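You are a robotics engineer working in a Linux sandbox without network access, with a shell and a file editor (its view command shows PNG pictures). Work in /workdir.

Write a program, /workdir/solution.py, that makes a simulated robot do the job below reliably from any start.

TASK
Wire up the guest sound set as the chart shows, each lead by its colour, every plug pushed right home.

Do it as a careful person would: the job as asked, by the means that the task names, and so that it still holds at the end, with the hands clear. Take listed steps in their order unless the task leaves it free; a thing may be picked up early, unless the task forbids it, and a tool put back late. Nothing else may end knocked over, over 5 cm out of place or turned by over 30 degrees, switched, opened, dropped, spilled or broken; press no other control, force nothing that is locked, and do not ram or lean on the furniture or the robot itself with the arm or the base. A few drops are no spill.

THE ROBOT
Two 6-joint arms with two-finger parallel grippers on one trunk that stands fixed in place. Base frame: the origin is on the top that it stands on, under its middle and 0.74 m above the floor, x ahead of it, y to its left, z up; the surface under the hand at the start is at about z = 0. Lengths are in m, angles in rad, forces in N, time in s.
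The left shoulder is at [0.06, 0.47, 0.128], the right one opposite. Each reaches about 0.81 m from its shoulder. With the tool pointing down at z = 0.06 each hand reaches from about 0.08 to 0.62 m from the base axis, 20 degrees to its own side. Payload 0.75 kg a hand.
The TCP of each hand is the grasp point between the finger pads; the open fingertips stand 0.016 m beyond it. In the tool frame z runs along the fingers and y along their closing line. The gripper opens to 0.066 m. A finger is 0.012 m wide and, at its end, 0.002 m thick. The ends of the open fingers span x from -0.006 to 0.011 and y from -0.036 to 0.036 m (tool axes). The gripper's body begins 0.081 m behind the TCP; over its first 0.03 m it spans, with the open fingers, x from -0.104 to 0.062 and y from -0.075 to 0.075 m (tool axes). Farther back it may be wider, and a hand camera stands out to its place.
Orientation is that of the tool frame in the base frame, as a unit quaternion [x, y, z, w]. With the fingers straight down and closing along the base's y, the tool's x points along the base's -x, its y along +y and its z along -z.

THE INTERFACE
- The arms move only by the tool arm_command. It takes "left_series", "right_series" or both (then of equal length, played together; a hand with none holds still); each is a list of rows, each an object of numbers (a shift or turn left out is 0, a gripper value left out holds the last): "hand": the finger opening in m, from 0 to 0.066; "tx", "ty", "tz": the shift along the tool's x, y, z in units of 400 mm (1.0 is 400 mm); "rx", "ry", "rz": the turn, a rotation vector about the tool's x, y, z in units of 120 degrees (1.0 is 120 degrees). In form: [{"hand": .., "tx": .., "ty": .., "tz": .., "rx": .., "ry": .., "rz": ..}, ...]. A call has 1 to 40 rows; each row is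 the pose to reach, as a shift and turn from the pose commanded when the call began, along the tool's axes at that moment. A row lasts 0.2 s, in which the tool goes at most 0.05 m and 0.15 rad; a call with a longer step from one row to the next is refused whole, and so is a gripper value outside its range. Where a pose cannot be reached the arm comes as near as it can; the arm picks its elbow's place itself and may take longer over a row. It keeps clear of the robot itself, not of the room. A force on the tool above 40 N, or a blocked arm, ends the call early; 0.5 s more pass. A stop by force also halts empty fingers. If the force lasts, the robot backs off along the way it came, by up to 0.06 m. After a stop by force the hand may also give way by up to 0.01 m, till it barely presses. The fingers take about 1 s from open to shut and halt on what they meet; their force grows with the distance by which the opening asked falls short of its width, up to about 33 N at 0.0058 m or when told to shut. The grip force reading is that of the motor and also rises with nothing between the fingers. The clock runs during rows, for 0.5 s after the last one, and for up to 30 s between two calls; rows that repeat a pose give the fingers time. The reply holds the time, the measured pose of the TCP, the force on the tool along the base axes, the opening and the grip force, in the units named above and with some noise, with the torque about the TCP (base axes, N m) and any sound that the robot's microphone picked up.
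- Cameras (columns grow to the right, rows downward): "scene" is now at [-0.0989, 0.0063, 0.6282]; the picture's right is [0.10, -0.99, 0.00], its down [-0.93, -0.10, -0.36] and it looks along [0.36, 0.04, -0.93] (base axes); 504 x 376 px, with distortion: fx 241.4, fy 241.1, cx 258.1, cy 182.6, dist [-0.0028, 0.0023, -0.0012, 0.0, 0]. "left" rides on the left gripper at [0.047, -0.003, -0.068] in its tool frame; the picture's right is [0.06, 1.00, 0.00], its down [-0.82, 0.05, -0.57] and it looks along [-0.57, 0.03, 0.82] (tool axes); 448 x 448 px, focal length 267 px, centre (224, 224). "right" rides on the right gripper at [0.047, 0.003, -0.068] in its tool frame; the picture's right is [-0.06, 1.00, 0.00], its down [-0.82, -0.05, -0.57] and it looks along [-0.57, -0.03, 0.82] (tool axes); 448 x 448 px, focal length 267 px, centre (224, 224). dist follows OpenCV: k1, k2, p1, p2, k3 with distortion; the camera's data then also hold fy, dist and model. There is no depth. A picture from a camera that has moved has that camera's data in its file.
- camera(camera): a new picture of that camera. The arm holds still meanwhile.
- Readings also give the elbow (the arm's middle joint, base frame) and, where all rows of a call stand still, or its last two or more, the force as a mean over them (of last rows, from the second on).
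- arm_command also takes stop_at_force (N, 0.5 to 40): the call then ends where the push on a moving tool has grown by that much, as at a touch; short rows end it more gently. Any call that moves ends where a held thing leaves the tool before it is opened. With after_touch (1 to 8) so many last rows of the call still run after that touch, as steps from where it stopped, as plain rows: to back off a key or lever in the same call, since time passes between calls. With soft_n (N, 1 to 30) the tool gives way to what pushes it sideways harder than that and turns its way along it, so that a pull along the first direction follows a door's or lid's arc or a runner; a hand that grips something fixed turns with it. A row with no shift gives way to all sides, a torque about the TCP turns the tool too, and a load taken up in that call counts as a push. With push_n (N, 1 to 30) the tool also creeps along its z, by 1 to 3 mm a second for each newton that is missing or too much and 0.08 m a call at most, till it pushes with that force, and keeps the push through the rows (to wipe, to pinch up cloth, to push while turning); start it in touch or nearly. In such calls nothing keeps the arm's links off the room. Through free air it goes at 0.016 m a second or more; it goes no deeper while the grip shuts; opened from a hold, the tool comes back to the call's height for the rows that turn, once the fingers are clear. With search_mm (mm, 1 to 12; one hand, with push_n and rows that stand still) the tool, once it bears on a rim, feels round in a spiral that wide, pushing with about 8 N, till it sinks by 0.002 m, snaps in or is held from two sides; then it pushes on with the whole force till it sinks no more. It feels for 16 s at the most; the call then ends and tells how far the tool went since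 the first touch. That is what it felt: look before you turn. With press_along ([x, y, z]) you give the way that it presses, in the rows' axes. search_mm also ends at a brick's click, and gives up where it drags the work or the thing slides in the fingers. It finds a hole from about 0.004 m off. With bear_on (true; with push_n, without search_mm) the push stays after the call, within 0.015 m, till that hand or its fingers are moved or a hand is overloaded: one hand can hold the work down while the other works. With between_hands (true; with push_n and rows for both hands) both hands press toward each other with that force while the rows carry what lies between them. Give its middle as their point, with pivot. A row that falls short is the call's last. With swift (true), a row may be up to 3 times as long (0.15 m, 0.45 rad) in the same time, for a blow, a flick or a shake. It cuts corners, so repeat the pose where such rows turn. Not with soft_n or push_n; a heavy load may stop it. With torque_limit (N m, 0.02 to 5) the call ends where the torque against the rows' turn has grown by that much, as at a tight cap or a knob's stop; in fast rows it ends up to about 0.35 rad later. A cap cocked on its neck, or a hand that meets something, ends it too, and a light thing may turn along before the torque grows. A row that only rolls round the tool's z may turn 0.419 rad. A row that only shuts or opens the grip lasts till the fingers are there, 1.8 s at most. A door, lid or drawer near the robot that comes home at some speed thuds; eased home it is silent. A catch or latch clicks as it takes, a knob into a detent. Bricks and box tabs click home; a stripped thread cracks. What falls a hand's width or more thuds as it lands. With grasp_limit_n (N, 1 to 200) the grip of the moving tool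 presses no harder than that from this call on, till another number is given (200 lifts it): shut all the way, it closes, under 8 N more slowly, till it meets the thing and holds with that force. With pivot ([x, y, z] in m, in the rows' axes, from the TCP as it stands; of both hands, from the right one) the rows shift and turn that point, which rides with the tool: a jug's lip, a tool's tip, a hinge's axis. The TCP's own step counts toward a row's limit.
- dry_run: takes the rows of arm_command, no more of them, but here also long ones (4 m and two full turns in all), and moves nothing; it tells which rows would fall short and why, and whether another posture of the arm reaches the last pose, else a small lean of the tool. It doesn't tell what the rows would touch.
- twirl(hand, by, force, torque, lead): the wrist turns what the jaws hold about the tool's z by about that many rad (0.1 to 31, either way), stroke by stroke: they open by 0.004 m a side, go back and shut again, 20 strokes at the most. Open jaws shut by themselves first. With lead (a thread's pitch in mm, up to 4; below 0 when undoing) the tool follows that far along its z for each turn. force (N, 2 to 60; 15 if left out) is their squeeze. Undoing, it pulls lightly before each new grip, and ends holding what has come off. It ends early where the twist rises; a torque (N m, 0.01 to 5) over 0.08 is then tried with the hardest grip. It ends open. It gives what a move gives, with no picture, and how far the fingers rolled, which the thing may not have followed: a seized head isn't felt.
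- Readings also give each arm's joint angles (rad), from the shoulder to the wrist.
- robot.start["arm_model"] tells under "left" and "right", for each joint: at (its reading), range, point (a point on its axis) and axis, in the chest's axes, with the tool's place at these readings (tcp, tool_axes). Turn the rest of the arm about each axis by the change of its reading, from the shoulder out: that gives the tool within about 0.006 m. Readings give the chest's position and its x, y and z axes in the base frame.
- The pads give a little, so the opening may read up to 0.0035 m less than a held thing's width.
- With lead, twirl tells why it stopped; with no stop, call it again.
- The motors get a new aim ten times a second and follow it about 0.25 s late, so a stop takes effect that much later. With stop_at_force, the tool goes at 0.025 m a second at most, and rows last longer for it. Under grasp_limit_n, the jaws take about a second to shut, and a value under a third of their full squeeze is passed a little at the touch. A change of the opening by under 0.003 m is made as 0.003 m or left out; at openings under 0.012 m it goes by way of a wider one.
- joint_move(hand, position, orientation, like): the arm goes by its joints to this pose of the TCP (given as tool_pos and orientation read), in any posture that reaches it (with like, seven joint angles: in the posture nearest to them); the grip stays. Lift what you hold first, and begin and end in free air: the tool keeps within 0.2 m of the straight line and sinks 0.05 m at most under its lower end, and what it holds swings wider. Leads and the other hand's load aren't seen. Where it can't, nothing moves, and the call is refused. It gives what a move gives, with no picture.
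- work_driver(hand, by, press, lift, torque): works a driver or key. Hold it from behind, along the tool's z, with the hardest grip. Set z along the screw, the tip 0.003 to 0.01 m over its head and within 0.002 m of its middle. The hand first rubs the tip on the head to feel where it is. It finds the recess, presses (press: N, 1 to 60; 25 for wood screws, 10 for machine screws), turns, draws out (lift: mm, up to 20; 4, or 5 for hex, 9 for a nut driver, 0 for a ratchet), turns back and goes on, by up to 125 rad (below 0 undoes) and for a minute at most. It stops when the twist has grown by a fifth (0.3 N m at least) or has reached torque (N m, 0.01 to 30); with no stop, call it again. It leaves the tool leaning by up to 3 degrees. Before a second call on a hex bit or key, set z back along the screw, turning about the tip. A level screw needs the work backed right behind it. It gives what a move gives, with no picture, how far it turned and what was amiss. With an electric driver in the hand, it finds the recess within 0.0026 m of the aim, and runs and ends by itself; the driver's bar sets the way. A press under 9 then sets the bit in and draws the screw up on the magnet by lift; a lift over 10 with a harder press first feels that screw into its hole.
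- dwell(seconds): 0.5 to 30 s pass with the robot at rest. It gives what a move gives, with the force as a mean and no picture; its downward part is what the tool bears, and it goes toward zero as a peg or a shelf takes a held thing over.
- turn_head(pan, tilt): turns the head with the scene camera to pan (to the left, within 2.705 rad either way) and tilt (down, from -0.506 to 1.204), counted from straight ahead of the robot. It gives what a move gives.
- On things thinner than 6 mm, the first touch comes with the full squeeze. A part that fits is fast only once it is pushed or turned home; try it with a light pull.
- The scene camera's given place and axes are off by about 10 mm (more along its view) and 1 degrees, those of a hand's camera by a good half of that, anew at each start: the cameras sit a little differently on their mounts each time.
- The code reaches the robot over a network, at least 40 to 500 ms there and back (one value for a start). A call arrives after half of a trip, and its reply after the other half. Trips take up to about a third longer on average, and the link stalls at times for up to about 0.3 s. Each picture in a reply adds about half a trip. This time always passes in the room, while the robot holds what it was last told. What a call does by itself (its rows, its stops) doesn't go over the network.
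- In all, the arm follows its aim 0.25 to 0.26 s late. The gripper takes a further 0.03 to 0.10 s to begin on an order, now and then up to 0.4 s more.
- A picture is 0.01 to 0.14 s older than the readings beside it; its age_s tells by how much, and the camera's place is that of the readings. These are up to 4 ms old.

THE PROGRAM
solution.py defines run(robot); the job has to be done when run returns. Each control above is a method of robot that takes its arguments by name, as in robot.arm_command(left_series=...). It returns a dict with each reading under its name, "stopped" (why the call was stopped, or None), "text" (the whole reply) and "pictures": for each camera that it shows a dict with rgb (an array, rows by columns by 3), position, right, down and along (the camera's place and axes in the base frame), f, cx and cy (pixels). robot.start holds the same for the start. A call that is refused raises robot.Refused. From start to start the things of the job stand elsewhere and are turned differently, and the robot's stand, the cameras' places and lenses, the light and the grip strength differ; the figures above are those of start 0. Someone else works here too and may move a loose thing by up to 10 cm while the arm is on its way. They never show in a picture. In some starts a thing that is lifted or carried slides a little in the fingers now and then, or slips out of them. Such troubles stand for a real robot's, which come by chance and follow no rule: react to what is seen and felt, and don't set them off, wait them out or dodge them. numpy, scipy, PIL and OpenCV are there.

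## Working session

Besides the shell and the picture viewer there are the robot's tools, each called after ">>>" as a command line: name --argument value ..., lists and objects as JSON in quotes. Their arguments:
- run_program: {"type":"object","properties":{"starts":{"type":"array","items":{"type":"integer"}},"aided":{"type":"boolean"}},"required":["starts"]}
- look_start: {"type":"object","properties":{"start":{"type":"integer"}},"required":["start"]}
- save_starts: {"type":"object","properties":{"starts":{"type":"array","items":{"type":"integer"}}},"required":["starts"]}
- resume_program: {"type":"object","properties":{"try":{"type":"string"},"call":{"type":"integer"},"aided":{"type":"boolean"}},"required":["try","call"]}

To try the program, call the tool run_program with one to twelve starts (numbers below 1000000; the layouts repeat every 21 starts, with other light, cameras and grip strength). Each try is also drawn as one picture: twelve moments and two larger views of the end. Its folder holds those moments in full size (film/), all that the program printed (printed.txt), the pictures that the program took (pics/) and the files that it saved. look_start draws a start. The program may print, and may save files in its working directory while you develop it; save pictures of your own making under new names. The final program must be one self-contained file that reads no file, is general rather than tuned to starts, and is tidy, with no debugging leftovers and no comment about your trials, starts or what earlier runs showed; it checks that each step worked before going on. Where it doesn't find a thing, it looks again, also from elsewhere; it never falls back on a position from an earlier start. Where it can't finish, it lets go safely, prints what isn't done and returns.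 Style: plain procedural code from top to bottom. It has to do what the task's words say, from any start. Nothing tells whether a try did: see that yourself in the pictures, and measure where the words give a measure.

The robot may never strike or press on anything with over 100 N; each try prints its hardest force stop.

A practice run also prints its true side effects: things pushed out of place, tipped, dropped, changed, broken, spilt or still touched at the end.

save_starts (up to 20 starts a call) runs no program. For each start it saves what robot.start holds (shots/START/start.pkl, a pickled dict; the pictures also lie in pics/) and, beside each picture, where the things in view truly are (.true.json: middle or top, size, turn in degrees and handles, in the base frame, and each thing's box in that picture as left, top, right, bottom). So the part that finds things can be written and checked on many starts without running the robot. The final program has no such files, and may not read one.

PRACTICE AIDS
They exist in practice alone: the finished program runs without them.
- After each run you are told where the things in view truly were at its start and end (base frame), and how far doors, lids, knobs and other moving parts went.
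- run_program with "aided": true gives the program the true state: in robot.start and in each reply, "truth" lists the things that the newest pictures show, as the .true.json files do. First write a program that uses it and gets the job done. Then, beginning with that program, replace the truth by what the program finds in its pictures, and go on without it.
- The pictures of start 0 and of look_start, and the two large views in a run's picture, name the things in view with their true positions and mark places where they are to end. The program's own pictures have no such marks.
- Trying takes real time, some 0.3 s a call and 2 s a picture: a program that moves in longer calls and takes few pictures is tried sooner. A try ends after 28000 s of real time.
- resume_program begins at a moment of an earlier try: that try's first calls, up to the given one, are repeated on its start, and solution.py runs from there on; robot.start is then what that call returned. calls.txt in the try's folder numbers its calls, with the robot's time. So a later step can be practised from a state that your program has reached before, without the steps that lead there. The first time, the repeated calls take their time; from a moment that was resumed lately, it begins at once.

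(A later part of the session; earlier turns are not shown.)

```bash
cd /workdir; sed -n 420,860p solution.py
```

```text
    return tuple(np.concatenate(part) for part in zip(*parts))


def circle(centre, u, v, radius, count):
    """A circle in the plane of u and v; its normals lie square to it as the camera sees it."""
    angle = np.arange(count)[:, None] * 2 * np.pi / count
    radial = np.cos(angle) * u + np.sin(angle) * v
    points = centre + radius * radial
    normals = unit(np.cross(points, np.cos(angle) * v - np.sin(angle) * u))
    return points, normals * np.sign((normals * radial).sum(1))[:, None], np.ones(count, bool)


def grazing(a, b, radius):
    """Where the sight grazes a rounded edge, from an eye a and b beyond its two faces; and whether it does."""
    angle = np.arctan2(b, a) + np.sign(a - b) * np.arccos(np.minimum(1.0, radius / np.hypot(a, b)))
    return np.cos(angle), np.sin(angle), (np.cos(angle) > 0.02) & (np.sin(angle) > 0.02)


def rounded_box(R, t, low, high, radius, counts):
    """The silhouette of a box with rounded edges whose frame is R, t in the camera's frame."""
    low, high, eye, parts = np.add(low, radius), np.subtract(high, radius), -R.T @ t, []
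    for axis, count in enumerate(counts):
        i, j = (axis + 1) % 3, (axis + 2) % 3
        si, sj = np.repeat([[-1, -1, 1, 1], [-1, 1, -1, 1]], count, axis=1)
        points, normals = np.empty((4 * count, 3)), np.zeros((4 * count, 3))
        points[:, axis] = low[axis] + (high[axis] - low[axis]) * np.tile(np.arange(count) + 0.5, 4) / count
        points[:, i], points[:, j] = np.where(si > 0, high[i], low[i]), np.where(sj > 0, high[j], low[j])
        cos, sin, seen = grazing(si * (eye[i] - points[:, i]), sj * (eye[j] - points[:, j]), radius)
        normals[:, i], normals[:, j] = si * cos, sj * sin
        parts.append(((points + radius * normals) @ R.T + t, normals @ R.T, seen))
    return joined(parts)


def flanks(R, t, back, front, count):
    """The two sides of a cone round the frame's x; back and front are (x, radius)."""
    eye, slope = -R.T @ t, (front[1] - back[1]) / (front[0] - back[0])
    spread = np.arccos(np.clip((back[1] + slope * (eye[0] - back[0])) / np.hypot(eye[1], eye[2]), -1, 1))
    angle = np.arctan2(eye[2], eye[1]) + np.repeat([spread, -spread], count)
    x = back[0] + (front[0] - back[0]) * np.tile(np.arange(count) + 0.5, 2) / count
    radial = np.cos(angle)[:, None] * R[:, 1] + np.sin(angle)[:, None] * R[:, 2]
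    points = t + x[:, None] * R[:, 0] + (back[1] + slope * (x - back[0]))[:, None] * radial
    return points, radial, np.ones(2 * count, bool)


def rim(R, t, x, way, radius, rounding, count):
    """The silhouette of the rounded end, at x and facing this way, of a cylinder round the frame's x."""
    angle = (np.arange(count)[:, None] + 0.5) * 2 * np.pi / count
    radial, outward = np.cos(angle) * R[:, 1] + np.sin(angle) * R[:, 2], way * R[:, 0]
    points = t + x * R[:, 0] - rounding * outward + (radius - rounding) * radial
    cos, sin, seen = grazing(-(points * radial).sum(1), -points @ outward, rounding)
    normals = cos[:, None] * radial + sin[:, None] * outward
    return points + rounding * normals, normals, seen


def clear_of(part, a, b, radius):
    """The part without the points whose line of sight passes a rod from a to b."""
    rays, rod = unit(part[0]), a + np.linspace(0, 1, 12)[:, None] * (b - a)
    return part[0], part[1], part[2] & ((rod ** 2).sum(1) - (rays @ rod.T) ** 2 > radius ** 2).all(1)


# ---------------------------------------------------------------- the hand's camera and fingers

def finger_corners(mount, gap, side):
    """A finger's outline, from its far edge round the tip to its near ridge, in the camera's frame."""
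    return ((FINGER + [0, gap / 2, 0]) * [1, side, 1] - mount[0]) @ mount[1]


def finger_outline(mount, gap):
    parts = []
    for side in (1, -1):
        far, toe, heel, near = finger_corners(mount, gap, side)
        outward = -(far + near)
        parts += [straight_edge(far, 0.97 * toe + 0.03 * far, outward, 14),
                  straight_edge(0.88 * toe + 0.12 * heel, 0.12 * toe + 0.88 * heel, outward, 6),
                  straight_edge(0.97 * heel + 0.03 * near, near, outward, 14)]
    return joined(parts)


def finger_mask(view, mount, gap, margin=3):
    mask = np.zeros(view.rgb.shape[:2], np.uint8)
    for side in (1, -1):
        far, toe, heel, near = pixels(view, finger_corners(mount, gap, side))
        far, near = toe + 900 * unit(far - toe), heel + 900 * unit(near - heel)
        cv2.fillPoly(mask, [np.round([far, toe, heel, near, far + near - toe]).astype(np.int32)], 1)
    return cv2.dilate(mask, np.ones((2 * margin + 1,) * 2, np.uint8)).astype(np.float32)


def fit_mount(view, given, gap):
    """The camera's true place and axes in the tool frame, from the outline of the dark fingers; or None."""
    dark = -3.3 * (view.smooth.mean(2) / 100) ** 1.5
    points, normals, _ = finger_outline(given, gap)
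    normal = unit(pixels(view, points + 1e-4 * normals) - pixels(view, points))
    grid = np.stack(np.meshgrid(*[np.arange(-0.016, 0.0161, 0.0016)] * 3), -1).reshape(-1, 3)
    uv = pixels(view, points - (grid @ given[1])[:, None])
    contrast = np.clip(sample(dark, uv - 4 * normal) - sample(dark, uv + 4 * normal), -1, 3) * in_picture(view, uv)
    mount_of = lambda x: (given[0] + x[3:], given[1] @ turn(x[:3]))
    x, _, support = fit_outline(view, lambda x: [finger_outline(mount_of(x), gap)], [(dark, True, 0.4, 0.6)],
                                np.r_[0, 0, 0, grid[contrast.sum(1).argmax()]],
                                lambda x: x / np.repeat([0.007, 0.005], 3), (7, 5, 3, 2, 2))
    return mount_of(x) if support[0][0] > 0.6 * support[0][1] > 20 else None


# ---------------------------------------------------------------- where the hands and the boxes are
# One filter holds each joint's offset from its reading and each box's x, y and heading.

def new_bot(robot):
    bot = SimpleNamespace(robot=robot, jobs=[], overview=None, trouble=None, pushed=False, scene_shift=np.zeros(3),
                          head_poses=cycle(HEAD_POSES), state=np.zeros(12 + 3 * len(BOXES)), cov=np.eye(12 + 3 * len(BOXES)))
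    bot.arms = {name: new_arm(bot, name) for name in ("left", "right")}
    bot.boxes = {name: SimpleNamespace(name=name, seated_at=None, slots=12 + 3 * i + np.arange(3), **sizes)
                 for i, (name, sizes) in enumerate(BOXES.items())}
    note(bot, robot.start)
    for arm in bot.arms.values():
        arm.aim = arm.q
        place = forward(arm, np.array([arm.at[0], 0.2, 1.6, 0.0, 1.3, 1.1]))[2][:3]
        loose = np.diag(np.radians([2.0, 2.0, 2.0, 4.0, 2.5, 3.5]) ** -2)
        bot.cov[np.ix_(arm.slots, arm.slots)] = np.linalg.inv(loose + place.T @ place / 0.009 ** 2)
    return bot


def loosen(bot, slots, spread):
    bot.cov[slots, slots] += np.square(spread)


def set_box(bot, box, place, spread):
    bot.state[box.slots] = place
    bot.cov[box.slots, :] = bot.cov[:, box.slots] = 0.0
    loosen(bot, box.slots, spread)


def box_pose(place):
    return np.array([place[0], place[1], 0.0]), turn(UP * place[2])


def socket_pose(bot, box, y):
    p, R = box_pose(bot.state[box.slots])
    return p + R @ [0.0, y, SOCKET_HEIGHT], R


def camera_pose(arm, q):
    p, R = forward(arm, q)[:2]
    return p + R @ arm.mount[0], R @ arm.mount[1]


def hand_view(bot, arm, picture):
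    view = make_view(picture)
    view.q, view.wood, view.hidden = arm.q, arm.wood, finger_mask(view, arm.mount, arm.gap)
    view.p, view.R = camera_pose(arm, true_joints(bot, arm))
    swing = 0.0 if arm.seen_at is None else np.abs(arm.q - arm.seen_at).max()
    loosen(bot, arm.slots, 0.0007 + 0.004 * min(1.0, swing / 0.4))
    arm.seen_at = arm.q
    return view


def look(bot, arm):
    return hand_view(bot, arm, bot.robot.camera(camera=arm.name)["pictures"][arm.name])


def box_outline(box, R, t, plugged=()):
    """Silhouette, socket rings and socket holes of a box whose frame is R, t in the camera's frame."""
    rings, holes = [], []
    for _, y, kind in box.sockets:
        centre, (wide, high) = t + R @ [0.0, y, SOCKET_HEIGHT], KINDS[kind].hole
        rings.append(circle(centre, R[:, 1], R[:, 2], box.ring, 28))
        if KINDS[kind].flat:
            for a, b, count in ((wide * R[:, 1], high * R[:, 2], 6), (0.7 * high * R[:, 2], wide * R[:, 1], 2)):
                holes += [straight_edge(centre + s * b - 0.85 * a, centre + s * b + 0.85 * a, s * b, count) for s in (1, -1)]
        else:
            holes.append(circle(centre, R[:, 1], R[:, 2], wide, 12))
    body = rounded_box(R, t, [0.0, -box.width / 2, 0.0], [BOX_DEPTH, box.width / 2, box.height], BOX_ROUNDING,
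                       (12, int(box.width / 0.006), 10))
    parts = [body, joined(rings), joined(holes)]
    for job in plugged:
        centre = t + R @ [0.0, job.y, SOCKET_HEIGHT]
        parts = [clear_of(part, centre, centre - 0.04 * R[:, 0], job.kind.across[0] + 0.001) for part in parts]
    return parts


def see_box(bot, arm, view, box, draws=3000):
    """Fits a box to a hand's picture and, if it fits, takes that into the filter."""
    slots = np.r_[arm.slots, box.slots]
    mean, cov = bot.state[slots], bot.cov[np.ix_(slots, slots)]
    whiten = np.linalg.inv(np.linalg.cholesky(cov))

    def outline(x):
        (eye, axes), (p, R) = camera_pose(arm, view.q + x[:6]), box_pose(x[6:])
        return box_outline(box, axes.T @ R, axes.T @ (p - eye), [job for job in bot.jobs if job.inside and job.box is box])

    light = view.smooth.mean(2)
    groups = [(view.smooth, False, 9, 1.0), (light, True, 5, 0.5), (-light, True, 8, 0.7)]
    found = [fit_outline(view, outline, groups, start, lambda x: whiten @ (x - mean), (5, 4, 3, 2, 2), view.hidden)
             for start in search_outline(view, edge_grain(np.sqrt(view.smooth), view.hidden), outline, mean, cov, draws)]
    x, after, (body, rings, holes) = max(found, key=lambda fit: sum(2 * hits - count for hits, count in fit[2]))
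    sockets = rings[0] + holes[0]
    by_sockets = sockets >= max(7, 0.55 * (rings[1] + holes[1])) and body[0] >= 0.6 * body[1] - max(6, 0.4 * sockets)
    if not by_sockets and body[0] < max(45, 0.82 * body[1]):
        return False
    gain = bot.cov[:, slots] @ whiten.T @ whiten
    bot.state = bot.state + gain @ (x - mean)
    bot.cov = bot.cov + gain @ (after - cov) @ gain.T
    view.p, view.R = camera_pose(arm, view.q + x[:6])
    return True


# ---------------------------------------------------------------- plugs and cords in pictures

def world_pixels(view, points):
    return pixels(view, (np.asarray(points) - view.p) @ view.R)


def chroma(rgb):
    logs = np.log(np.maximum(rgb, 0) + 6)
    return logs[..., [0, 2]] - logs[..., [1]]


def table_colour(view):
    """The usual colour of the table before the boxes, which shows this camera's colour cast."""
    x, y = np.meshgrid(np.arange(0.08, 0.4, 0.005), np.arange(-0.35, 0.5, 0.005))
    uv = world_pixels(view, np.dstack([x, y, 0 * x]))
    rgb = sample(view.smooth, uv)[in_picture(view, uv)]
    return np.median(chroma(rgb[rgb.sum(1) > 0.6 * np.percentile(rgb.sum(1), 90)]), axis=0)


def colour_share(view, colour):
    """How surely each pixel has a lead's colour, from 0 to 1."""
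    hue, change = np.array(COLOURS[colour].hue), chroma(view.smooth) - view.wood
    along, aside = change @ hue / (hue @ hue), np.abs(change @ [hue[1], -hue[0]]) / (hue @ hue)
    return (np.clip((along - 0.4) / 0.2, 0, 1) * np.clip((0.5 * along - aside) / 0.1, 0, 1)).astype(np.float32)


def any_colour(view):
    return np.max([colour_share(view, colour) for colour in COLOURS], axis=0)


def cover(view, mask, points):
    """Marks the hull of these points, given in the camera's frame, in a mask."""
    if points[:, 2].max() > 0.02:
        hull = cv2.convexHull(np.clip(pixels(view, points), -3000, 3000).astype(np.int32))
        cv2.fillConvexPoly(mask, hull, 1.0)


def corners(pose, low, high):
    return np.stack(np.meshgrid(*zip(low, high)), -1).reshape(-1, 3) @ pose[1].T + pose[0]


def plug_corners(pose, kind, margin):
    half = np.add(kind.across, margin)
    return corners(pose, np.r_[-BARREL - RELIEF - margin, -half], np.r_[margin, half])


def off_table(bot, view):
    """Where a picture shows boxes, what stands behind them, or plugs that are in already."""
    mask = np.zeros(view.rgb.shape[:2], np.float32)
    for box in bot.boxes.values():
        pose = box_pose(bot.state[box.slots])
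        hull = corners(pose, [0.006, -box.width / 2, 0.0], [BOX_DEPTH, box.width / 2, box.height + 0.01])
        cover(view, mask, (hull - view.p) @ view.R)
    for job in bot.jobs:
        if job.inside:
            cover(view, mask, (plug_corners(socket_pose(bot, job.box, job.y), job.kind, 0.005) - view.p) @ view.R)
    return mask


def table_grid(low, high, height, pitch):
    x, y = np.meshgrid(np.arange(low[0], high[0], pitch), np.arange(low[1], high[1], pitch))
    return np.dstack([x, y, np.full_like(x, height)])


def find_plugs(bot, view, colour, kind, low, high):
    """Plugs of a colour lying on the table between low and high, best first, as (score, pose)."""
    pitch, wide = 0.0015, kind.across[0]
    grid = table_grid(np.subtract(low, 0.04), np.add(high, 0.04), kind.across[1], pitch)
    uv = world_pixels(view, grid)
    share = sample(colour_share(view, colour) * (1 - off_table(bot, view)), uv) * in_picture(view, uv)
    dx, dy = np.meshgrid(*[np.arange(-24, 25) * pitch] * 2)
    scores, headings = [], np.radians(np.arange(0, 360, 7.5))
    for heading in headings:
        along, aside = dx * np.cos(heading) + dy * np.sin(heading), np.abs(dy * np.cos(heading) - dx * np.sin(heading))
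        zones = ((1.0, (np.abs(along) < 0.014) & (aside < wide - 0.0005)),
                 (0.3, (along < -0.017) & (along > -0.034) & (aside < 0.002)),
                 (-0.8, (np.abs(along + 0.007) < 0.025) & (np.abs(aside - wide - 0.005) < 0.0025)),
                 (-0.6, (along > 0.019) & (along < 0.03) & (aside < 0.004)))
        scores.append(cv2.filter2D(share, -1, sum(weight * zone / zone.sum() for weight, zone in zones)))
    best, way, found = np.max(scores, axis=0), np.argmax(scores, axis=0), []
    while len(found) < 4:
        at = np.unravel_index(best.argmax(), best.shape)
        if best[at] < 0.55:
            break
        heading = wrap(headings[way[at]])
        found.append((float(best[at]), (grid[at] + BARREL / 2 * level(heading), turn(UP * heading))))
        away = (grid - grid[at]) @ turn(UP * heading)
        best[(np.abs(away[..., 0]) < 0.03) & (np.abs(away[..., 1]) < 1.7 * wide)] = 0.0
    return found


def plug_outline(kind, R, t):
    """The silhouette of a plug's coloured part, whose frame is R, t in the camera's frame."""
    (wide, high), at = kind.across, lambda x: t + x * R[:, 0]
    if kind.flat:
        barrel = rounded_box(R, t, [-BARREL, -wide, -high], [0.0, wide, high], 0.002, (14, 10, 4))
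    else:
        barrel = joined([flanks(R, t, (0.0015 - BARREL, wide), (-0.0015, wide), 16),
                         rim(R, t, 0.0, 1, wide, 0.0013, 32), rim(R, t, -BARREL, -1, wide, 0.0013, 32)])
    relief = flanks(R, t, (-BARREL - RELIEF, 0.0027), (-BARREL, 0.004), 8)
    return joined([clear_of(barrel, at(-BARREL - 0.002), at(-BARREL - 0.02), 0.0044),
                   clear_of(relief, at(0.003 - BARREL), at(0.01 - BARREL), high + 0.0005)])


def fit_plug(view, colour, kind, pose, spread, hidden):
    """Fits a plug near a pose in the camera's frame; spread is in turns about and shifts along its axes.

    Returns the pose and the share of its outline that lies on edges.
    """
    middle = np.array([BARREL / 2, 0.0, 0.0])

    def moved(x):
        R = pose[1] @ turn(x[:3])
        return pose[0] + pose[1] @ (x[3:] - middle) + R @ middle, R

    outline = lambda x: [plug_outline(kind, *moved(x)[::-1])]
    groups = [(view.smooth @ np.float32(COLOURS[colour].tint), True, 7, 0.5)]
    starts = search_outline(view, edge_grain(3 * colour_share(view, colour), hidden), outline, np.zeros(6),
                            np.diag(np.square(spread)), 4000, keep=2)
    found = [fit_outline(view, outline, groups, start, lambda x: x / spread, (5, 4, 3, 2, 2), hidden) for start in starts]
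    x, _, [(hits, count)] = max(found, key=lambda fit: 2 * fit[2][0][0] - fit[2][0][1])
    return moved(x), hits / max(count, 30)


def fit_lying(view, colour, kind, pose, slip):
    """Refines the pose of a plug that lies within slip of a guess; None if it is not there.

    Other cords may hide a part of its outline, if the rest fits all the better.
    """
    near = view.R.T @ (pose[0] - view.p), view.R.T @ pose[1]
    others = np.max([colour_share(view, other) for other in COLOURS if other != colour], axis=0)
    covered = np.maximum(view.hidden, cv2.dilate(np.float32(others > 0.5), np.ones((5, 5))))
    for hidden, least in ((view.hidden, 0.65), (covered, 0.8)):
        (t, R), share = fit_plug(view, colour, kind, near, np.array([0.06, 0.06, 0.04 + 15 * slip, slip, slip, 0.003]), hidden)
        if share > least:
            return view.p + view.R @ t, view.R @ R
    return None


# ---------------------------------------------------------------- the head's camera

def scene_view(bot):
    view = make_view(bot.robot.camera(camera="scene")["pictures"]["scene"])
    view.wood = table_colour(view)
    return view


def paint_share(view, paint):
    """How surely each pixel has a box's paint, judged against the table's colour and brightness."""
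    change, light = chroma(view.smooth) - view.wood, view.smooth.sum(2) + 1
    table = sample(light, world_pixels(view, table_grid((0.1, -0.3), (0.3, 0.35), 0.0, 0.005)))
    bright = np.log(light / np.median(table))
    ramp = lambda value, low, high: np.clip((value - low) / (high - low), 0, 1)
    green = ramp(change @ [-0.9, -0.45], 0.12, 0.35)
    share = {"green": green, "orange": ramp(change @ [0.5, -0.85], 0.15, 0.4), "black": ramp(bright, -0.45, -0.85) * (1 - green),
             "grey": ramp(change @ [-0.45, 0.89], 0.07, 0.17) * ramp(bright, -0.9, -0.6) * (1 - green)}[paint]
    share = cv2.morphologyEx(share.astype(np.float32), cv2.MORPH_OPEN, np.ones((2, 2), np.uint8))
    return cv2.morphologyEx(share, cv2.MORPH_CLOSE, np.ones((5, 5), np.uint8))


def find_box(view, box, right, left):
    """A box's x, y and heading in the head's picture, with y between right and left; or None."""
    share, w, h = paint_share(view, box.paint), box.width / 2, box.height
    across, steps = np.arange(0.005 - w, w, 0.01), np.linspace(0.1, 0.9, 4)
    inside = np.array([[s * BOX_DEPTH, y, h] for s in steps for y in across]
                      + [[0.0, y, s * h] for s in steps[:3] for y in across])
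    outside = np.array([[-0.01, y, 0.0] for y in np.linspace(-w, w, 7)]
                       + [[s * BOX_DEPTH, side * (w + 0.01), 0.0] for s in steps for side in (1, -1)])
    grid, best = table_grid((0.2, right), (0.5, left), 0.0, 0.007).reshape(-1, 1, 3), (0.0, None)
    for heading in np.radians(np.arange(-40, 41, 8)):
        at = lambda points: sample(share, world_pixels(view, grid + points @ turn(UP * heading).T))
        score = at(inside).mean(1) - np.minimum(at(outside), at(outside + h * UP)).mean(1)
        best = max(best, (score.max(), np.r_[grid[score.argmax(), 0, :2], heading]), key=lambda pair: pair[0])
    if best[0] < 0.35:
        return None

    def outline(x):
        p, R = box_pose(x)
        return box_outline(box, view.R.T @ R, view.R.T @ (p - view.p))[:1]

    spread = np.array([0.006, 0.01, 0.12])
    start = search_outline(view, edge_grain(np.sqrt(view.smooth), 0 * share), outline, best[1], np.diag(spread ** 2), 2000)[0]
    return fit_outline(view, outline, [(view.smooth, False, 6, 1.0)], start, lambda x: (x - best[1]) / spread, (2, 2, 1))[0]


def find_boxes(bot, view):
    """The boxes' places by name. The two pale boxes are told apart by the end of the row at which they stand."""
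    places = {name: find_box(view, box, -0.45, 0.55) for name, box in bot.boxes.items() if box.paint != "grey"}
    if any(place is None for place in places.values()):
        return None
    ys = [place[1] for place in places.values()]
    places["jingle player"] = find_box(view, bot.boxes["jingle player"], max(ys) + 0.05, max(ys) + 0.27)
    places["field recorder"] = find_box(view, bot.boxes["field recorder"], min(ys) - 0.27, min(ys) - 0.05)
    return None if any(place is None for place in places.values()) else places


# ---------------------------------------------------------------- the chart

def chart_lines(bot, view):
    """The colour, against the paper, of the line that hangs from each socket on the chart; or None.

    The chart draws the boxes as panels in the order of BOXES. The green and the orange one give its place and scale.
    """
    front = box_pose(bot.state[bot.boxes["audio interface"].slots])[0]
    y, z = np.meshgrid(np.arange(0.45, -0.45, -0.002), np.arange(0.3, 0.02, -0.002))
    uv = world_pixels(view, front + np.dstack([np.full_like(y, 0.2), y, z]))
    shares = [sample(paint_share(view, paint), uv) for paint in ("green", "orange")]
    green, orange = (2 * cv2.GaussianBlur(share, (0, 0), 7, sigmaY=12) - cv2.blur(share, (61, 81)) for share in shares)
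    pairs = np.minimum(green, np.roll(cv2.dilate(orange, np.ones((9, 41))), -100, axis=1)) * (z > 0.11)
    row, column = np.unravel_index(pairs.argmax(), pairs.shape)
    if pairs[row, column] < 0.4:
        return None
    grid = np.dstack(np.indices(z.shape)[::-1]).astype(float)
    left, right = (np.average(grid, (0, 1), share * np.all(np.abs(grid - [column + step, row]) < [wide, 32], axis=2))
                   for share, step, wide in zip(shares, (0, 100), (20, 36)))
    across = (right - left) / 2
    aside, down = np.meshgrid(np.linspace(-0.09, 0.09, 7), np.linspace(0.62, 0.85, 6))

    def strip(place):
        at = (left + right) / 2 + (place + aside)[..., None] * across + down[..., None] * across[::-1] * [-1, 1]
        return chroma(sample(view.smooth, sample(np.float32(uv), at))).mean(0)

    paper = np.median(np.vstack([strip(-1.33), strip(1.33)]), axis=0)
    return [max(strip(place) - paper, key=np.linalg.norm) for place in CHART_SOCKETS]


def read_chart(bot):
    """One job for each plug. On each side the small boxes come first, from the outside in, and then the interface's
    sockets, from the middle out, so that no cord is wound round another."""
    sockets = [(box, *socket) for box in bot.boxes.values() for socket in box.sockets]
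    places = [socket_pose(bot, box, y)[0][1] - bot.state[bot.boxes["audio interface"].slots][1] for box, _, y, _ in sockets]
    for pan, tilt in HEAD_POSES:
        bot.robot.turn_head(pan=pan, tilt=tilt)
        leads = {colour: [] for colour in COLOURS}
        for k, line in enumerate(chart_lines(bot, scene_view(bot)) or []):
            leads[min(COLOURS, key=lambda colour: abs(wrap(heading_of(line) - COLOURS[colour].ink)))].append(k)
        if all(len(ends) == 2 and sockets[ends[0]][3] == sockets[ends[1]][3] for ends in leads.values()):
```

```bash
cd /workdir; sed -n 860,1250p solution.py
```

```text
        if all(len(ends) == 2 and sockets[ends[0]][3] == sockets[ends[1]][3] for ends in leads.values()):
            break
    else:
        raise Trouble("the chart cannot be read")
    jobs = []
    for colour, ends in leads.items():
        side = places[ends[0]] + places[ends[1]]
        for k in ends:
            box, label, y, kind = sockets[k]
            order = (side < 0, len(box.sockets), abs(y), -abs(places[k]))
            jobs.append(SimpleNamespace(colour=colour, box=box, label=label, y=y, kind=KINDS[kind], order=order,
                                        arm=bot.arms["left" if side > 0 else "right"],
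                                        slack=0.0, laid=[], failed=[], shoves=0, cleared=False, inside=False, home=False))
    return sorted(jobs, key=lambda job: job.order)


# ---------------------------------------------------------------- keeping clear

def block(low, high, pitch):
    steps = [np.linspace(a, b, int(np.ceil((b - a) / pitch)) + 1) for a, b in zip(low, high)]
    return np.stack(np.meshgrid(*steps), -1).reshape(-1, 3)


def hand_points(gap):
    """Points on the fingers, the gripper's body, its camera and the wrist, in the tool frame."""
    depth = np.arange(0.0, 0.098, 0.004)[:, None]
    x = 0.0007 - 0.365 * depth + np.linspace(0, 1, 4) * (0.0103 + 0.565 * depth)
    fingers = [np.dstack(np.broadcast_arrays(x, side * (gap / 2 + 0.002 + 0.42 * depth), 0.016 - depth)).reshape(-1, 3)
               for side in (1, -1)]
    return np.vstack(fingers + [block((-0.104, -0.075, -0.111), (0.062, 0.075, -0.081), 0.03),
                                block((0.03, -0.025, -0.1), (0.075, 0.025, -0.05), 0.025),
                                block((-0.04, -0.04, -0.2), (0.04, 0.04, -0.12), 0.04)])


def plug_points(kind):
    return block((-BARREL, -kind.across[0], -kind.across[1]), (kind.pin, *kind.across), 0.02)


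def arm_points(arm, gap):
    """Points on the hand and on the plug that it holds."""
    held = [] if arm.held is None else [plug_points(arm.job.kind) @ arm.held[1].T + arm.held[0]]
    return np.vstack([hand_points(gap)] + held)


def room(bot, points):
    """How far the nearest of these points stays from the boxes, the plugs in them, the pole and the arms' feet."""
    x, y, z = points.T
    least = min((np.hypot(x, y) - np.interp(z, [0.058, 0.062, 0.1, 0.11], [0.05, 0.04, 0.04, 0.026])).min(),
                (np.hypot(x - 0.06, np.abs(y) - 0.47) - np.interp(z, [0.02, 0.03], [0.105, 0.07])).min())
    blocks = [(box_pose(bot.state[box.slots]), (front, -box.width / 2, -1.0), (BOX_DEPTH, box.width / 2, top))
              for box in bot.boxes.values() for front, top in ((0.0, box.height), (0.04, 0.08))]
    blocks += [(socket_pose(bot, job.box, job.y), (-0.05, -0.009, -1.0), (0.0, 0.009, 0.007)) for job in bot.jobs if job.inside]
    for (p, R), low, high in blocks:
        local = (points - p) @ R
        beyond = np.maximum(low - local, local - high)
        least = min(least, (np.linalg.norm(np.maximum(beyond, 0), axis=1) + np.minimum(beyond.max(1), 0)).min())
    return least


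def elbow_out(arm, q):
    """How far the left upper arm swings out to the side, where the wall is."""
    return 0.0 if arm.side < 0 else 0.3 * np.sin(-q[1]) * np.sin(q[0]) + 0.057 * abs(np.cos(q[0]))


def posture(arm, pose):
    """Joint angles for a pose, or None."""
    away = heading_of(pose[0] - arm.point[0])
    roll = wrap(heading_of(pose[1][:, 1]) - np.pi / 2 - away)
    q = inverse(arm, *pose, np.array([-away * arm.side, 0.1, 1.8, 0.0, 1.2, roll * arm.side]))
    return q if q is not None and elbow_out(arm, q) < ELBOW_ROOM else None


def room_at(bot, pose, points):
    return room(bot, pose[0] + points @ pose[1].T)


def fits(bot, arm, pose, points, margin):
    return room_at(bot, pose, points) >= margin and posture(arm, pose) is not None


def passable(bot, arm, q, poses, points, margin):
    path, widest = joint_path(arm, q, poses, 0.015), max(ELBOW_ROOM + 0.005, elbow_out(arm, q) + 0.001)
    return path is not None and all(elbow_out(arm, step) < widest and room_at(bot, forward(arm, step), points) >= margin
                                    for step in path)


def swung_up(arm, q, by):
    """The tool's pose when the shoulder alone lifts it, which is in reach even for an outstretched arm."""
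    return forward(arm, q + np.eye(6)[1] * by / forward(arm, q)[2][2, 1])[:2]


def ways_out(bot, arm, q, points, height):
    """Joint angles in the open, at least this high, to which a straight way leads from q."""
    p, R = forward(arm, q)[:2]
    rise, found = max(0.0, height - p[2]), []
    margin = min(0.008, room_at(bot, (p, R), points) - 0.002)
    upright = tool_axes(heading_of(R[:, 1]) - np.pi / 2, -0.17)
    top, ahead, inward = p + rise * UP, level(0.0), level(-arm.side * np.pi / 2)
    for pose in ((top, R), (p - rise * R[:, 2], R), (top - 0.02 * ahead, R), (top, upright),
                 (top + 0.025 * unit(p * [1, 1, 0]), R), (top - 0.02 * ahead + 0.03 * inward, upright),
                 (top + 0.04 * ahead + 0.04 * inward, upright), (top + 0.08 * inward, upright), swung_up(arm, q, rise)):
        if len(found) < 2 and room_at(bot, pose, points) >= 0.012 and passable(bot, arm, q, [pose], points, margin):
            found.append(joint_path(arm, q, [pose], 0.015)[-1])
    return found


def find_route(bot, arm, goal, points, heights):
    """Poses that lead up, across and down to the goal with everything clear; or None."""
    start, end = true_joints(bot, arm), posture(arm, goal)
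    for height in heights:
        for up in ways_out(bot, arm, start, points, height):
            for down in ways_out(bot, arm, end, points, height):
                first, last = forward(arm, up)[:2], forward(arm, down)[:2]
                middle = np.clip((first[0] + last[0]) / 2, [0.18, -0.25, height], [0.25, 0.25, height])
                neutral = [[(p, tool_axes(heading_of(p - arm.point[0]), 0.0))]
                           for p in (middle, np.array([0.2, 0.15 * arm.side, height]))]
                for via in [[], [(middle, first[1])], [(middle, last[1])]] + neutral:
                    if passable(bot, arm, up, via + [last], points, 0.01):
                        return [first] + via + [last, goal]
    return None


def travel(bot, arm, goals, grip, margin=0.01):
    """Goes to the first of the goals that has room and a free way; returns it, or None. With no grip, it carries a plug."""
    points = arm_points(arm, arm.gap if grip is None else grip)
    for goal in goals:
        route = fits(bot, arm, goal, points, margin) and find_route(bot, arm, goal, points, TRAVEL_HEIGHTS[grip is None])
        if route:
            if not move(bot, arm, route, grip, wait=1):
                raise Trouble("the %s arm was stopped on its way" % arm.name)
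            return goal
    return None


def park(bot, arm):
    goal = np.array([0.3, 0.42 * arm.side, 0.26]), tool_axes(0.0, 0.0)
    if np.linalg.norm(tool_pose(bot, arm)[0] - goal[0]) > 0.03 and travel(bot, arm, [goal], 0.04) is None:
        raise Trouble("the %s hand has no free way" % arm.name)


def leanings(tilts, leans):
    """Pairs of tilt and lean in radians; the earlier in their lists, the sooner."""
    pairs = sorted((i + j, j, tilt, side * lean) for i, tilt in enumerate(tilts) for j, lean in enumerate(leans)
                   for side in ((1, -1) if lean else (1,)))
    return [np.radians(pair[2:]) for pair in pairs]


# ---------------------------------------------------------------- the boxes

def calibrate_hand(bot, arm):
    """Finds how the hand's camera sits on its mount, and its colour cast, over the bare table."""
    for x, y, heading in ((0.2, 0.22, -0.6), (0.22, 0.15, -1.2), (0.24, 0.28, -0.2)):
        travel(bot, arm, [(np.array([x, y * arm.side, 0.15]), tool_axes(heading * arm.side, -0.1))], 0.034)
        view = make_view(bot.robot.camera(camera=arm.name)["pictures"][arm.name])
        given = arm.R.T @ (view.p - arm.p), arm.R.T @ view.R
        arm.mount, arm.wood = fit_mount(view, given, arm.gap), table_colour(view)
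        if arm.mount is not None:
            return
    arm.mount = given


def spot_boxes(bot):
    """The boxes' places as the head sees them, each time turned another way, with both arms out of its view."""
    for arm in bot.arms.values():
        park(bot, arm)
    for pan, tilt in islice(bot.head_poses, len(HEAD_POSES)):
        bot.robot.turn_head(pan=pan, tilt=tilt)
        places = find_boxes(bot, scene_view(bot))
        if places is not None:
            return places
    raise Trouble("the five boxes are not to be seen")


def survey(bot, arm, box, y=0.0):
    """Measures a box with the empty hand's camera; if it is not where it was, the head looks for it first."""
    for back, up, again in ((0.05, 0.07, False), (0.07, 0.12, False), (0.07, 0.1, True), (0.09, 0.09, False)):
        if again:
            set_box(bot, box, spot_boxes(bot)[box.name] + bot.scene_shift, [0.01, 0.01, 0.05])
        p, R = socket_pose(bot, box, y)
        poses = [(p + R @ [-back, -aside * arm.side, up + rise],
                  tool_axes(heading_of(R[:, 0]) + 7 * aside * arm.side, tilt, lean))
                 for rise in (0.0, 0.03) for aside in (0.0, 0.03, 0.06) for tilt, lean in leanings((8, 0, -7), (0, 10))]
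        if travel(bot, arm, poses, 0.06) is not None:
            view = look(bot, arm)
            if see_box(bot, arm, view, box, 30000):
                return view
            loosen(bot, box.slots, [0.012, 0.012, 0.06])
    raise Trouble("the %s is not to be found" % box.name)


def push_box(bot, arm, box, aside, goal):
    """Pushes a box's front with the open fingertips, so far aside of its middle, toward a goal; then measures it anew."""
    (p, R), heading, gap = box_pose(bot.state[box.slots]), bot.state[box.slots][2], 0.045
    course, facing = np.clip([heading_of(goal - p), 0.0], heading - 0.45, heading + 0.45)
    way, offset, askew = level(course), aside * R[:, 1], 0.03 * abs(heading - facing)
    axes = [tool_axes(facing, tilt, lean) for tilt, lean in leanings((26, 22), (0, 7, 14, 21))]
    poses = [(p + offset - (before + askew) * way + UP * (height + gap / 2 * abs(tool[2, 1])) - tool @ PAD, tool)
             for height in (0.024, 0.046) for tool in axes for before in (0.02, 0.012)]
    start = travel(bot, arm, poses, gap, 0.002)
    if start is not None:
        thrust(bot, arm, tool_pose(bot, arm), PAD, way, 0.008, (goal + offset - start[0] - start[1] @ PAD) @ way, box.push)
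        end, tool = tool_pose(bot, arm)
        set_box(bot, box, [*(end + tool @ FINGER[1] - offset)[:2], facing], [0.004, 0.01, 0.07])
        shift(bot, arm, 0.012 * UP - 0.018 * level(facing))
        survey(bot, arm, box)


def seat(bot, arm, box):
    """Slides a box back against the rail, so that it stands firm when a plug is pushed in.

    One that was drawn out of the row first goes toward its place. If it ends askew, it is pushed again nearer to the
    corner that stands out.
    """
    if box.seated_at is not None and abs(bot.state[box.slots][1] - box.seated_at[1]) > 0.012:
        push_box(bot, arm, box, 0.0, box_pose(box.seated_at - [0.02, 0.0, 0.0])[0])
    for aside in (0.0, 0.01, 0.016):
        x, y, heading = bot.state[box.slots]
        if aside and abs(heading) < 0.07:
            break
        push_box(bot, arm, box, aside * np.sign(heading), np.array([x + 0.14, y, 0.0]))
    box.seated_at = bot.state[box.slots]


def is_seated(bot, box):
    return box.seated_at is not None and np.all(np.abs(bot.state[box.slots] - box.seated_at) < [0.018, 0.03, 0.1])


def prepare(bot):
    """Finds the boxes, reads the chart, has each arm learn its camera and its own errors, and seats the boxes."""
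    places = spot_boxes(bot)
    for name, box in bot.boxes.items():
        set_box(bot, box, places[name], [0.007, 0.008, 0.045])
    for axis in (12, 13):
        bot.cov[axis::3, axis::3] += 0.013 ** 2
    bot.jobs, bot.scene_shift = read_chart(bot), np.zeros(3)
    for arm, names in zip(bot.arms.values(), (("mic preamp", "audio interface", "jingle player"),
                                              ("headphone amp", "field recorder"))):
        calibrate_hand(bot, arm)
        for name in names:
            survey(bot, arm, bot.boxes[name])
            bot.scene_shift += (bot.state[bot.boxes[name].slots] - places[name]) * [1, 1, 0] / len(places)
        for name in names:
            seat(bot, arm, bot.boxes[name])
        park(bot, arm)


# ---------------------------------------------------------------- taking a plug

def tool_for(pose, held):
    """The tool's pose that puts a held plug at this pose."""
    R = pose[1] @ held[1].T
    return pose[0] - R @ held[0], R


def held_pose(bot, arm):
    p, R = tool_pose(bot, arm)
    return p + R @ arm.held[0], R @ arm.held[1]


def middle_of(pose):
    return pose[0] - BARREL / 2 * pose[1][:, 0]


def backed_off(pose, by):
    return pose[0] - by * pose[1][:, 2], pose[1]


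def settle(bot, arm, pose):
    for _ in range(3):
        if not move(bot, arm, [pose], step=0.015):
            raise Trouble("the %s hand met something" % arm.name)
        if np.linalg.norm(tool_pose(bot, arm)[0] - pose[0]) < 0.0012 or arm.force[2] > 9:
            return


def seek(bot, arm, job, near):
    """Looks over the table, from one place after another, for a plug of the lead; takes the one nearest to a point."""
    front = box_pose(bot.state[bot.boxes["audio interface"].slots])[0]
    for k, (back, aside, heading) in enumerate(LOOKOUTS):
        poses = [(front + [-back + ahead, (aside - inward) * arm.side, 0.16], tool_axes(np.radians(heading * arm.side), -0.3))
                 for ahead in (0.0, 0.04) for inward in (0.0, 0.04)]
        if travel(bot, arm, poses, 0.066) is None:
            continue
        view = bot.overview = look(bot, arm)
        found = find_plugs(bot, view, job.colour, job.kind, (0.0, view.p[1] - 0.3), (front[0], view.p[1] + 0.3))
        fitted = [fit_lying(view, job.colour, job.kind, pose, 0.003) for score, pose in found if score > (0.65 if k else 0.85)]
        if any(fitted):
            return min(filter(None, fitted), key=lambda pose: np.linalg.norm(middle_of(pose) - near))
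    raise Trouble("no loose %s plug is to be seen" % job.colour)


def cords_round(bot, view, job, pose):
    """Places round a lying plug, in its frame, at which another cord or plug shows, with the greatest height it may have.

    Near a plug that is in, its cord may hang almost as high as the socket.
    """
    own = np.zeros(view.rgb.shape[:2], np.float32)
    for part in (plug_corners(pose, job.kind, 0.001), corners(pose, [-0.08, -0.004, -0.004], [-BARREL, 0.004, 0.002])):
        cover(view, own, (part - view.p) @ view.R)
    shares = {colour: colour_share(view, colour) * (1 - own * (colour == job.colour)) for colour in COLOURS}
    grid = table_grid((-0.07, -0.025), (0.04, 0.025), -job.kind.across[1], 0.001)
    places = pose[0] + grid @ pose[1].T
    seen_at = lambda colour, height: height * (sample(shares[colour], world_pixels(view, places + height * UP)) > 0.6)
    seen = [seen_at(colour, height) for colour in COLOURS for height in (0.003, 0.009)]
    for other in bot.jobs:
        if other.inside:
            p, R = socket_pose(bot, other.box, other.y)
            near = np.linalg.norm((places - p + (BARREL + RELIEF) * R[:, 0])[..., :2], axis=2) < 0.07
            seen += [near * seen_at(other.colour, height) for height in (0.016, 0.023)]
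    grid[..., 2] = np.max(seen, axis=0)
    return grid[grid[..., 2] > 0]


def within(cords, back, front, aside):
    return cords[(cords[:, 0] > back) & (cords[:, 0] < front) & (np.abs(cords[:, 1]) < aside)]


def grasp_pose(pose, kind, grasp):
    """The tool's pose with its fingers astride a lying plug and their lowest corner a little above the table."""
    pitch = pose[1][2, 0] - np.clip(pose[1][2, 0], -0.09, 0.09)
    R = tool_axes(heading_of(pose[1][:, 0]) + grasp.turn, grasp.tilt + pitch * np.cos(grasp.turn), grasp.lean)
    drop = 0.005 * abs(R[2, 0]) + (grasp.gap / 2 + 0.002) * abs(R[2, 1])
    depth = (kind.across[1] - grasp.floor - drop) / -R[2, 2]
    return pose[0] + grasp.station * pose[1][:, 0] + depth * R[:, 2] - R @ PAD, R


def plan_grasp(bot, arm, kind, pose, cords, failed):
    """The plainest grasp that has room and pinches no cord. Only a firm one serves to plug in; the others, to move the plug."""
    grasps, crossed = [], len(within(cords, -0.045, kind.pin, 0.002)) > 8
    over_cords = 0.006 if kind.flat else kind.across[1] - 0.0012
    for station, spare in product((-0.019, -0.023, -0.015, -0.01, -0.005, -0.038, -0.046, -0.054), (0.014, 0.01, 0.006)):
        gap = spare + (2 * kind.across[0] if station > -BARREL else 0.006)
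        fouled = within(cords, station - 0.009, station + 0.006, gap / 2 + 0.002)[:, 2]
        for (tilt, floor), lean, back in product(((15, 0.0003), (22, 0.0003), (8, 0.0003), (3, over_cords), (-12, 0.0003)),
                                                 (0, 6, -6, 12, -12, 18, -18, 25, -25), (0, 1)):
            pinched = np.sum(fouled > (0.01 if floor > 0.002 and not crossed else 0.0))
            pinched += 60 * sum(abs(station - old.station) < 0.006 and floor <= old.floor for old in failed)
            firm = -0.025 < station < -0.012 and tilt > 5 and not back and pinched < 10
            cost = (abs(station + 0.019) * 100 + (0.014 - spare) * (150 if lean == 0 else -50) + abs(lean) * 0.3
                    + abs(tilt - 15) * 0.15 + 4 * (not firm) + 8 * back + 1.5 * np.sqrt(pinched))
            holds_barrel, holds_cord = abs(lean) < 10 or not kind.flat, tilt > 10 and not back
            if holds_barrel if station > -BARREL else holds_cord:
                grasps.append((cost, SimpleNamespace(station=station, gap=gap, tilt=np.radians(tilt), lean=np.radians(lean),
                                                     floor=floor, turn=np.pi * back, firm=firm)))
    points = {gap: hand_points(gap) for gap in {grasp.gap for _, grasp in grasps}}
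    for _, grasp in sorted(grasps, key=lambda pair: pair[0]):
        goal = grasp_pose(pose, kind, grasp)
        if all(fits(bot, arm, backed_off(goal, by), points[grasp.gap], 0.003) for by in (0.0, 0.04)):
            return grasp
    raise Trouble("the fingers have no room round the plug")


def see_held(arm, view):
    """Measures how the plug lies in the fingers, and hides it from the search for the box."""
    kind, (eye, axes) = arm.job.kind, arm.mount
    near, hidden = (axes.T @ (arm.held[0] - eye), axes.T @ arm.held[1]), finger_mask(view, arm.mount, arm.gap, 1)
    for spread in ([0.02, 0.06, 0.03, 0.002, 0.001, 0.002], [0.04, 0.2, 0.06, 0.007, 0.001, 0.004]):
        (t, R), share = fit_plug(view, arm.job.colour, kind, near, np.array(spread), hidden)
        if share > 0.85:
            break
    if share < 0.6 or arm.gap < EMPTY_GAP:
        raise Trouble("the %s plug is not in the fingers" % arm.job.colour)
    arm.held = eye + axes @ t, axes @ R
    cover(view, view.hidden, plug_corners((t, R), kind, 0.002))
    cover(view, view.hidden, corners((t, R), np.r_[0.0, np.negative(kind.hole)], np.r_[kind.pin + 0.0005, kind.hole]))


def pad_on_plug(arm):
    return arm.held[1].T @ (PAD - arm.held[0])


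def holds_well(arm, slack=0.0):
    """Whether the pads lie squarely on the barrel's rear half, so that the plug can be pushed home."""
    station, _, height = pad_on_plug(arm)
    tilt, ahead = np.arcsin(arm.held[1][2, 0]), arm.held[1][0, 0] < 0
    return (ahead and -0.028 - slack < station < -0.0115 + slack and height < -0.0018 + slack + arm.job.slack
            and 0.08 - 30 * slack < tilt < 0.5 + 30 * slack and arm.gap < 2 * arm.job.kind.across[0] + 0.001)


def close_on(bot, arm, job, pose, force=200):
    """Shuts the fingers on a plug that lies at this pose between them."""
    p, R = tool_pose(bot, arm)
    along = unit(R.T @ pose[1][:, 0] * [1, 0, 1])
    side = np.array([0.0, -np.sign(along[0]), 0.0])
    arm.job, arm.held = job, (R.T @ (pose[0] - p) * [1, 0, 1], np.column_stack([along, side, np.cross(along, side)]))
    set_grip(bot, arm, 0.0, force)
    if arm.gap < EMPTY_GAP:
        raise Trouble("the fingers missed the %s plug" % job.colour)


def let_go(bot, arm):
```

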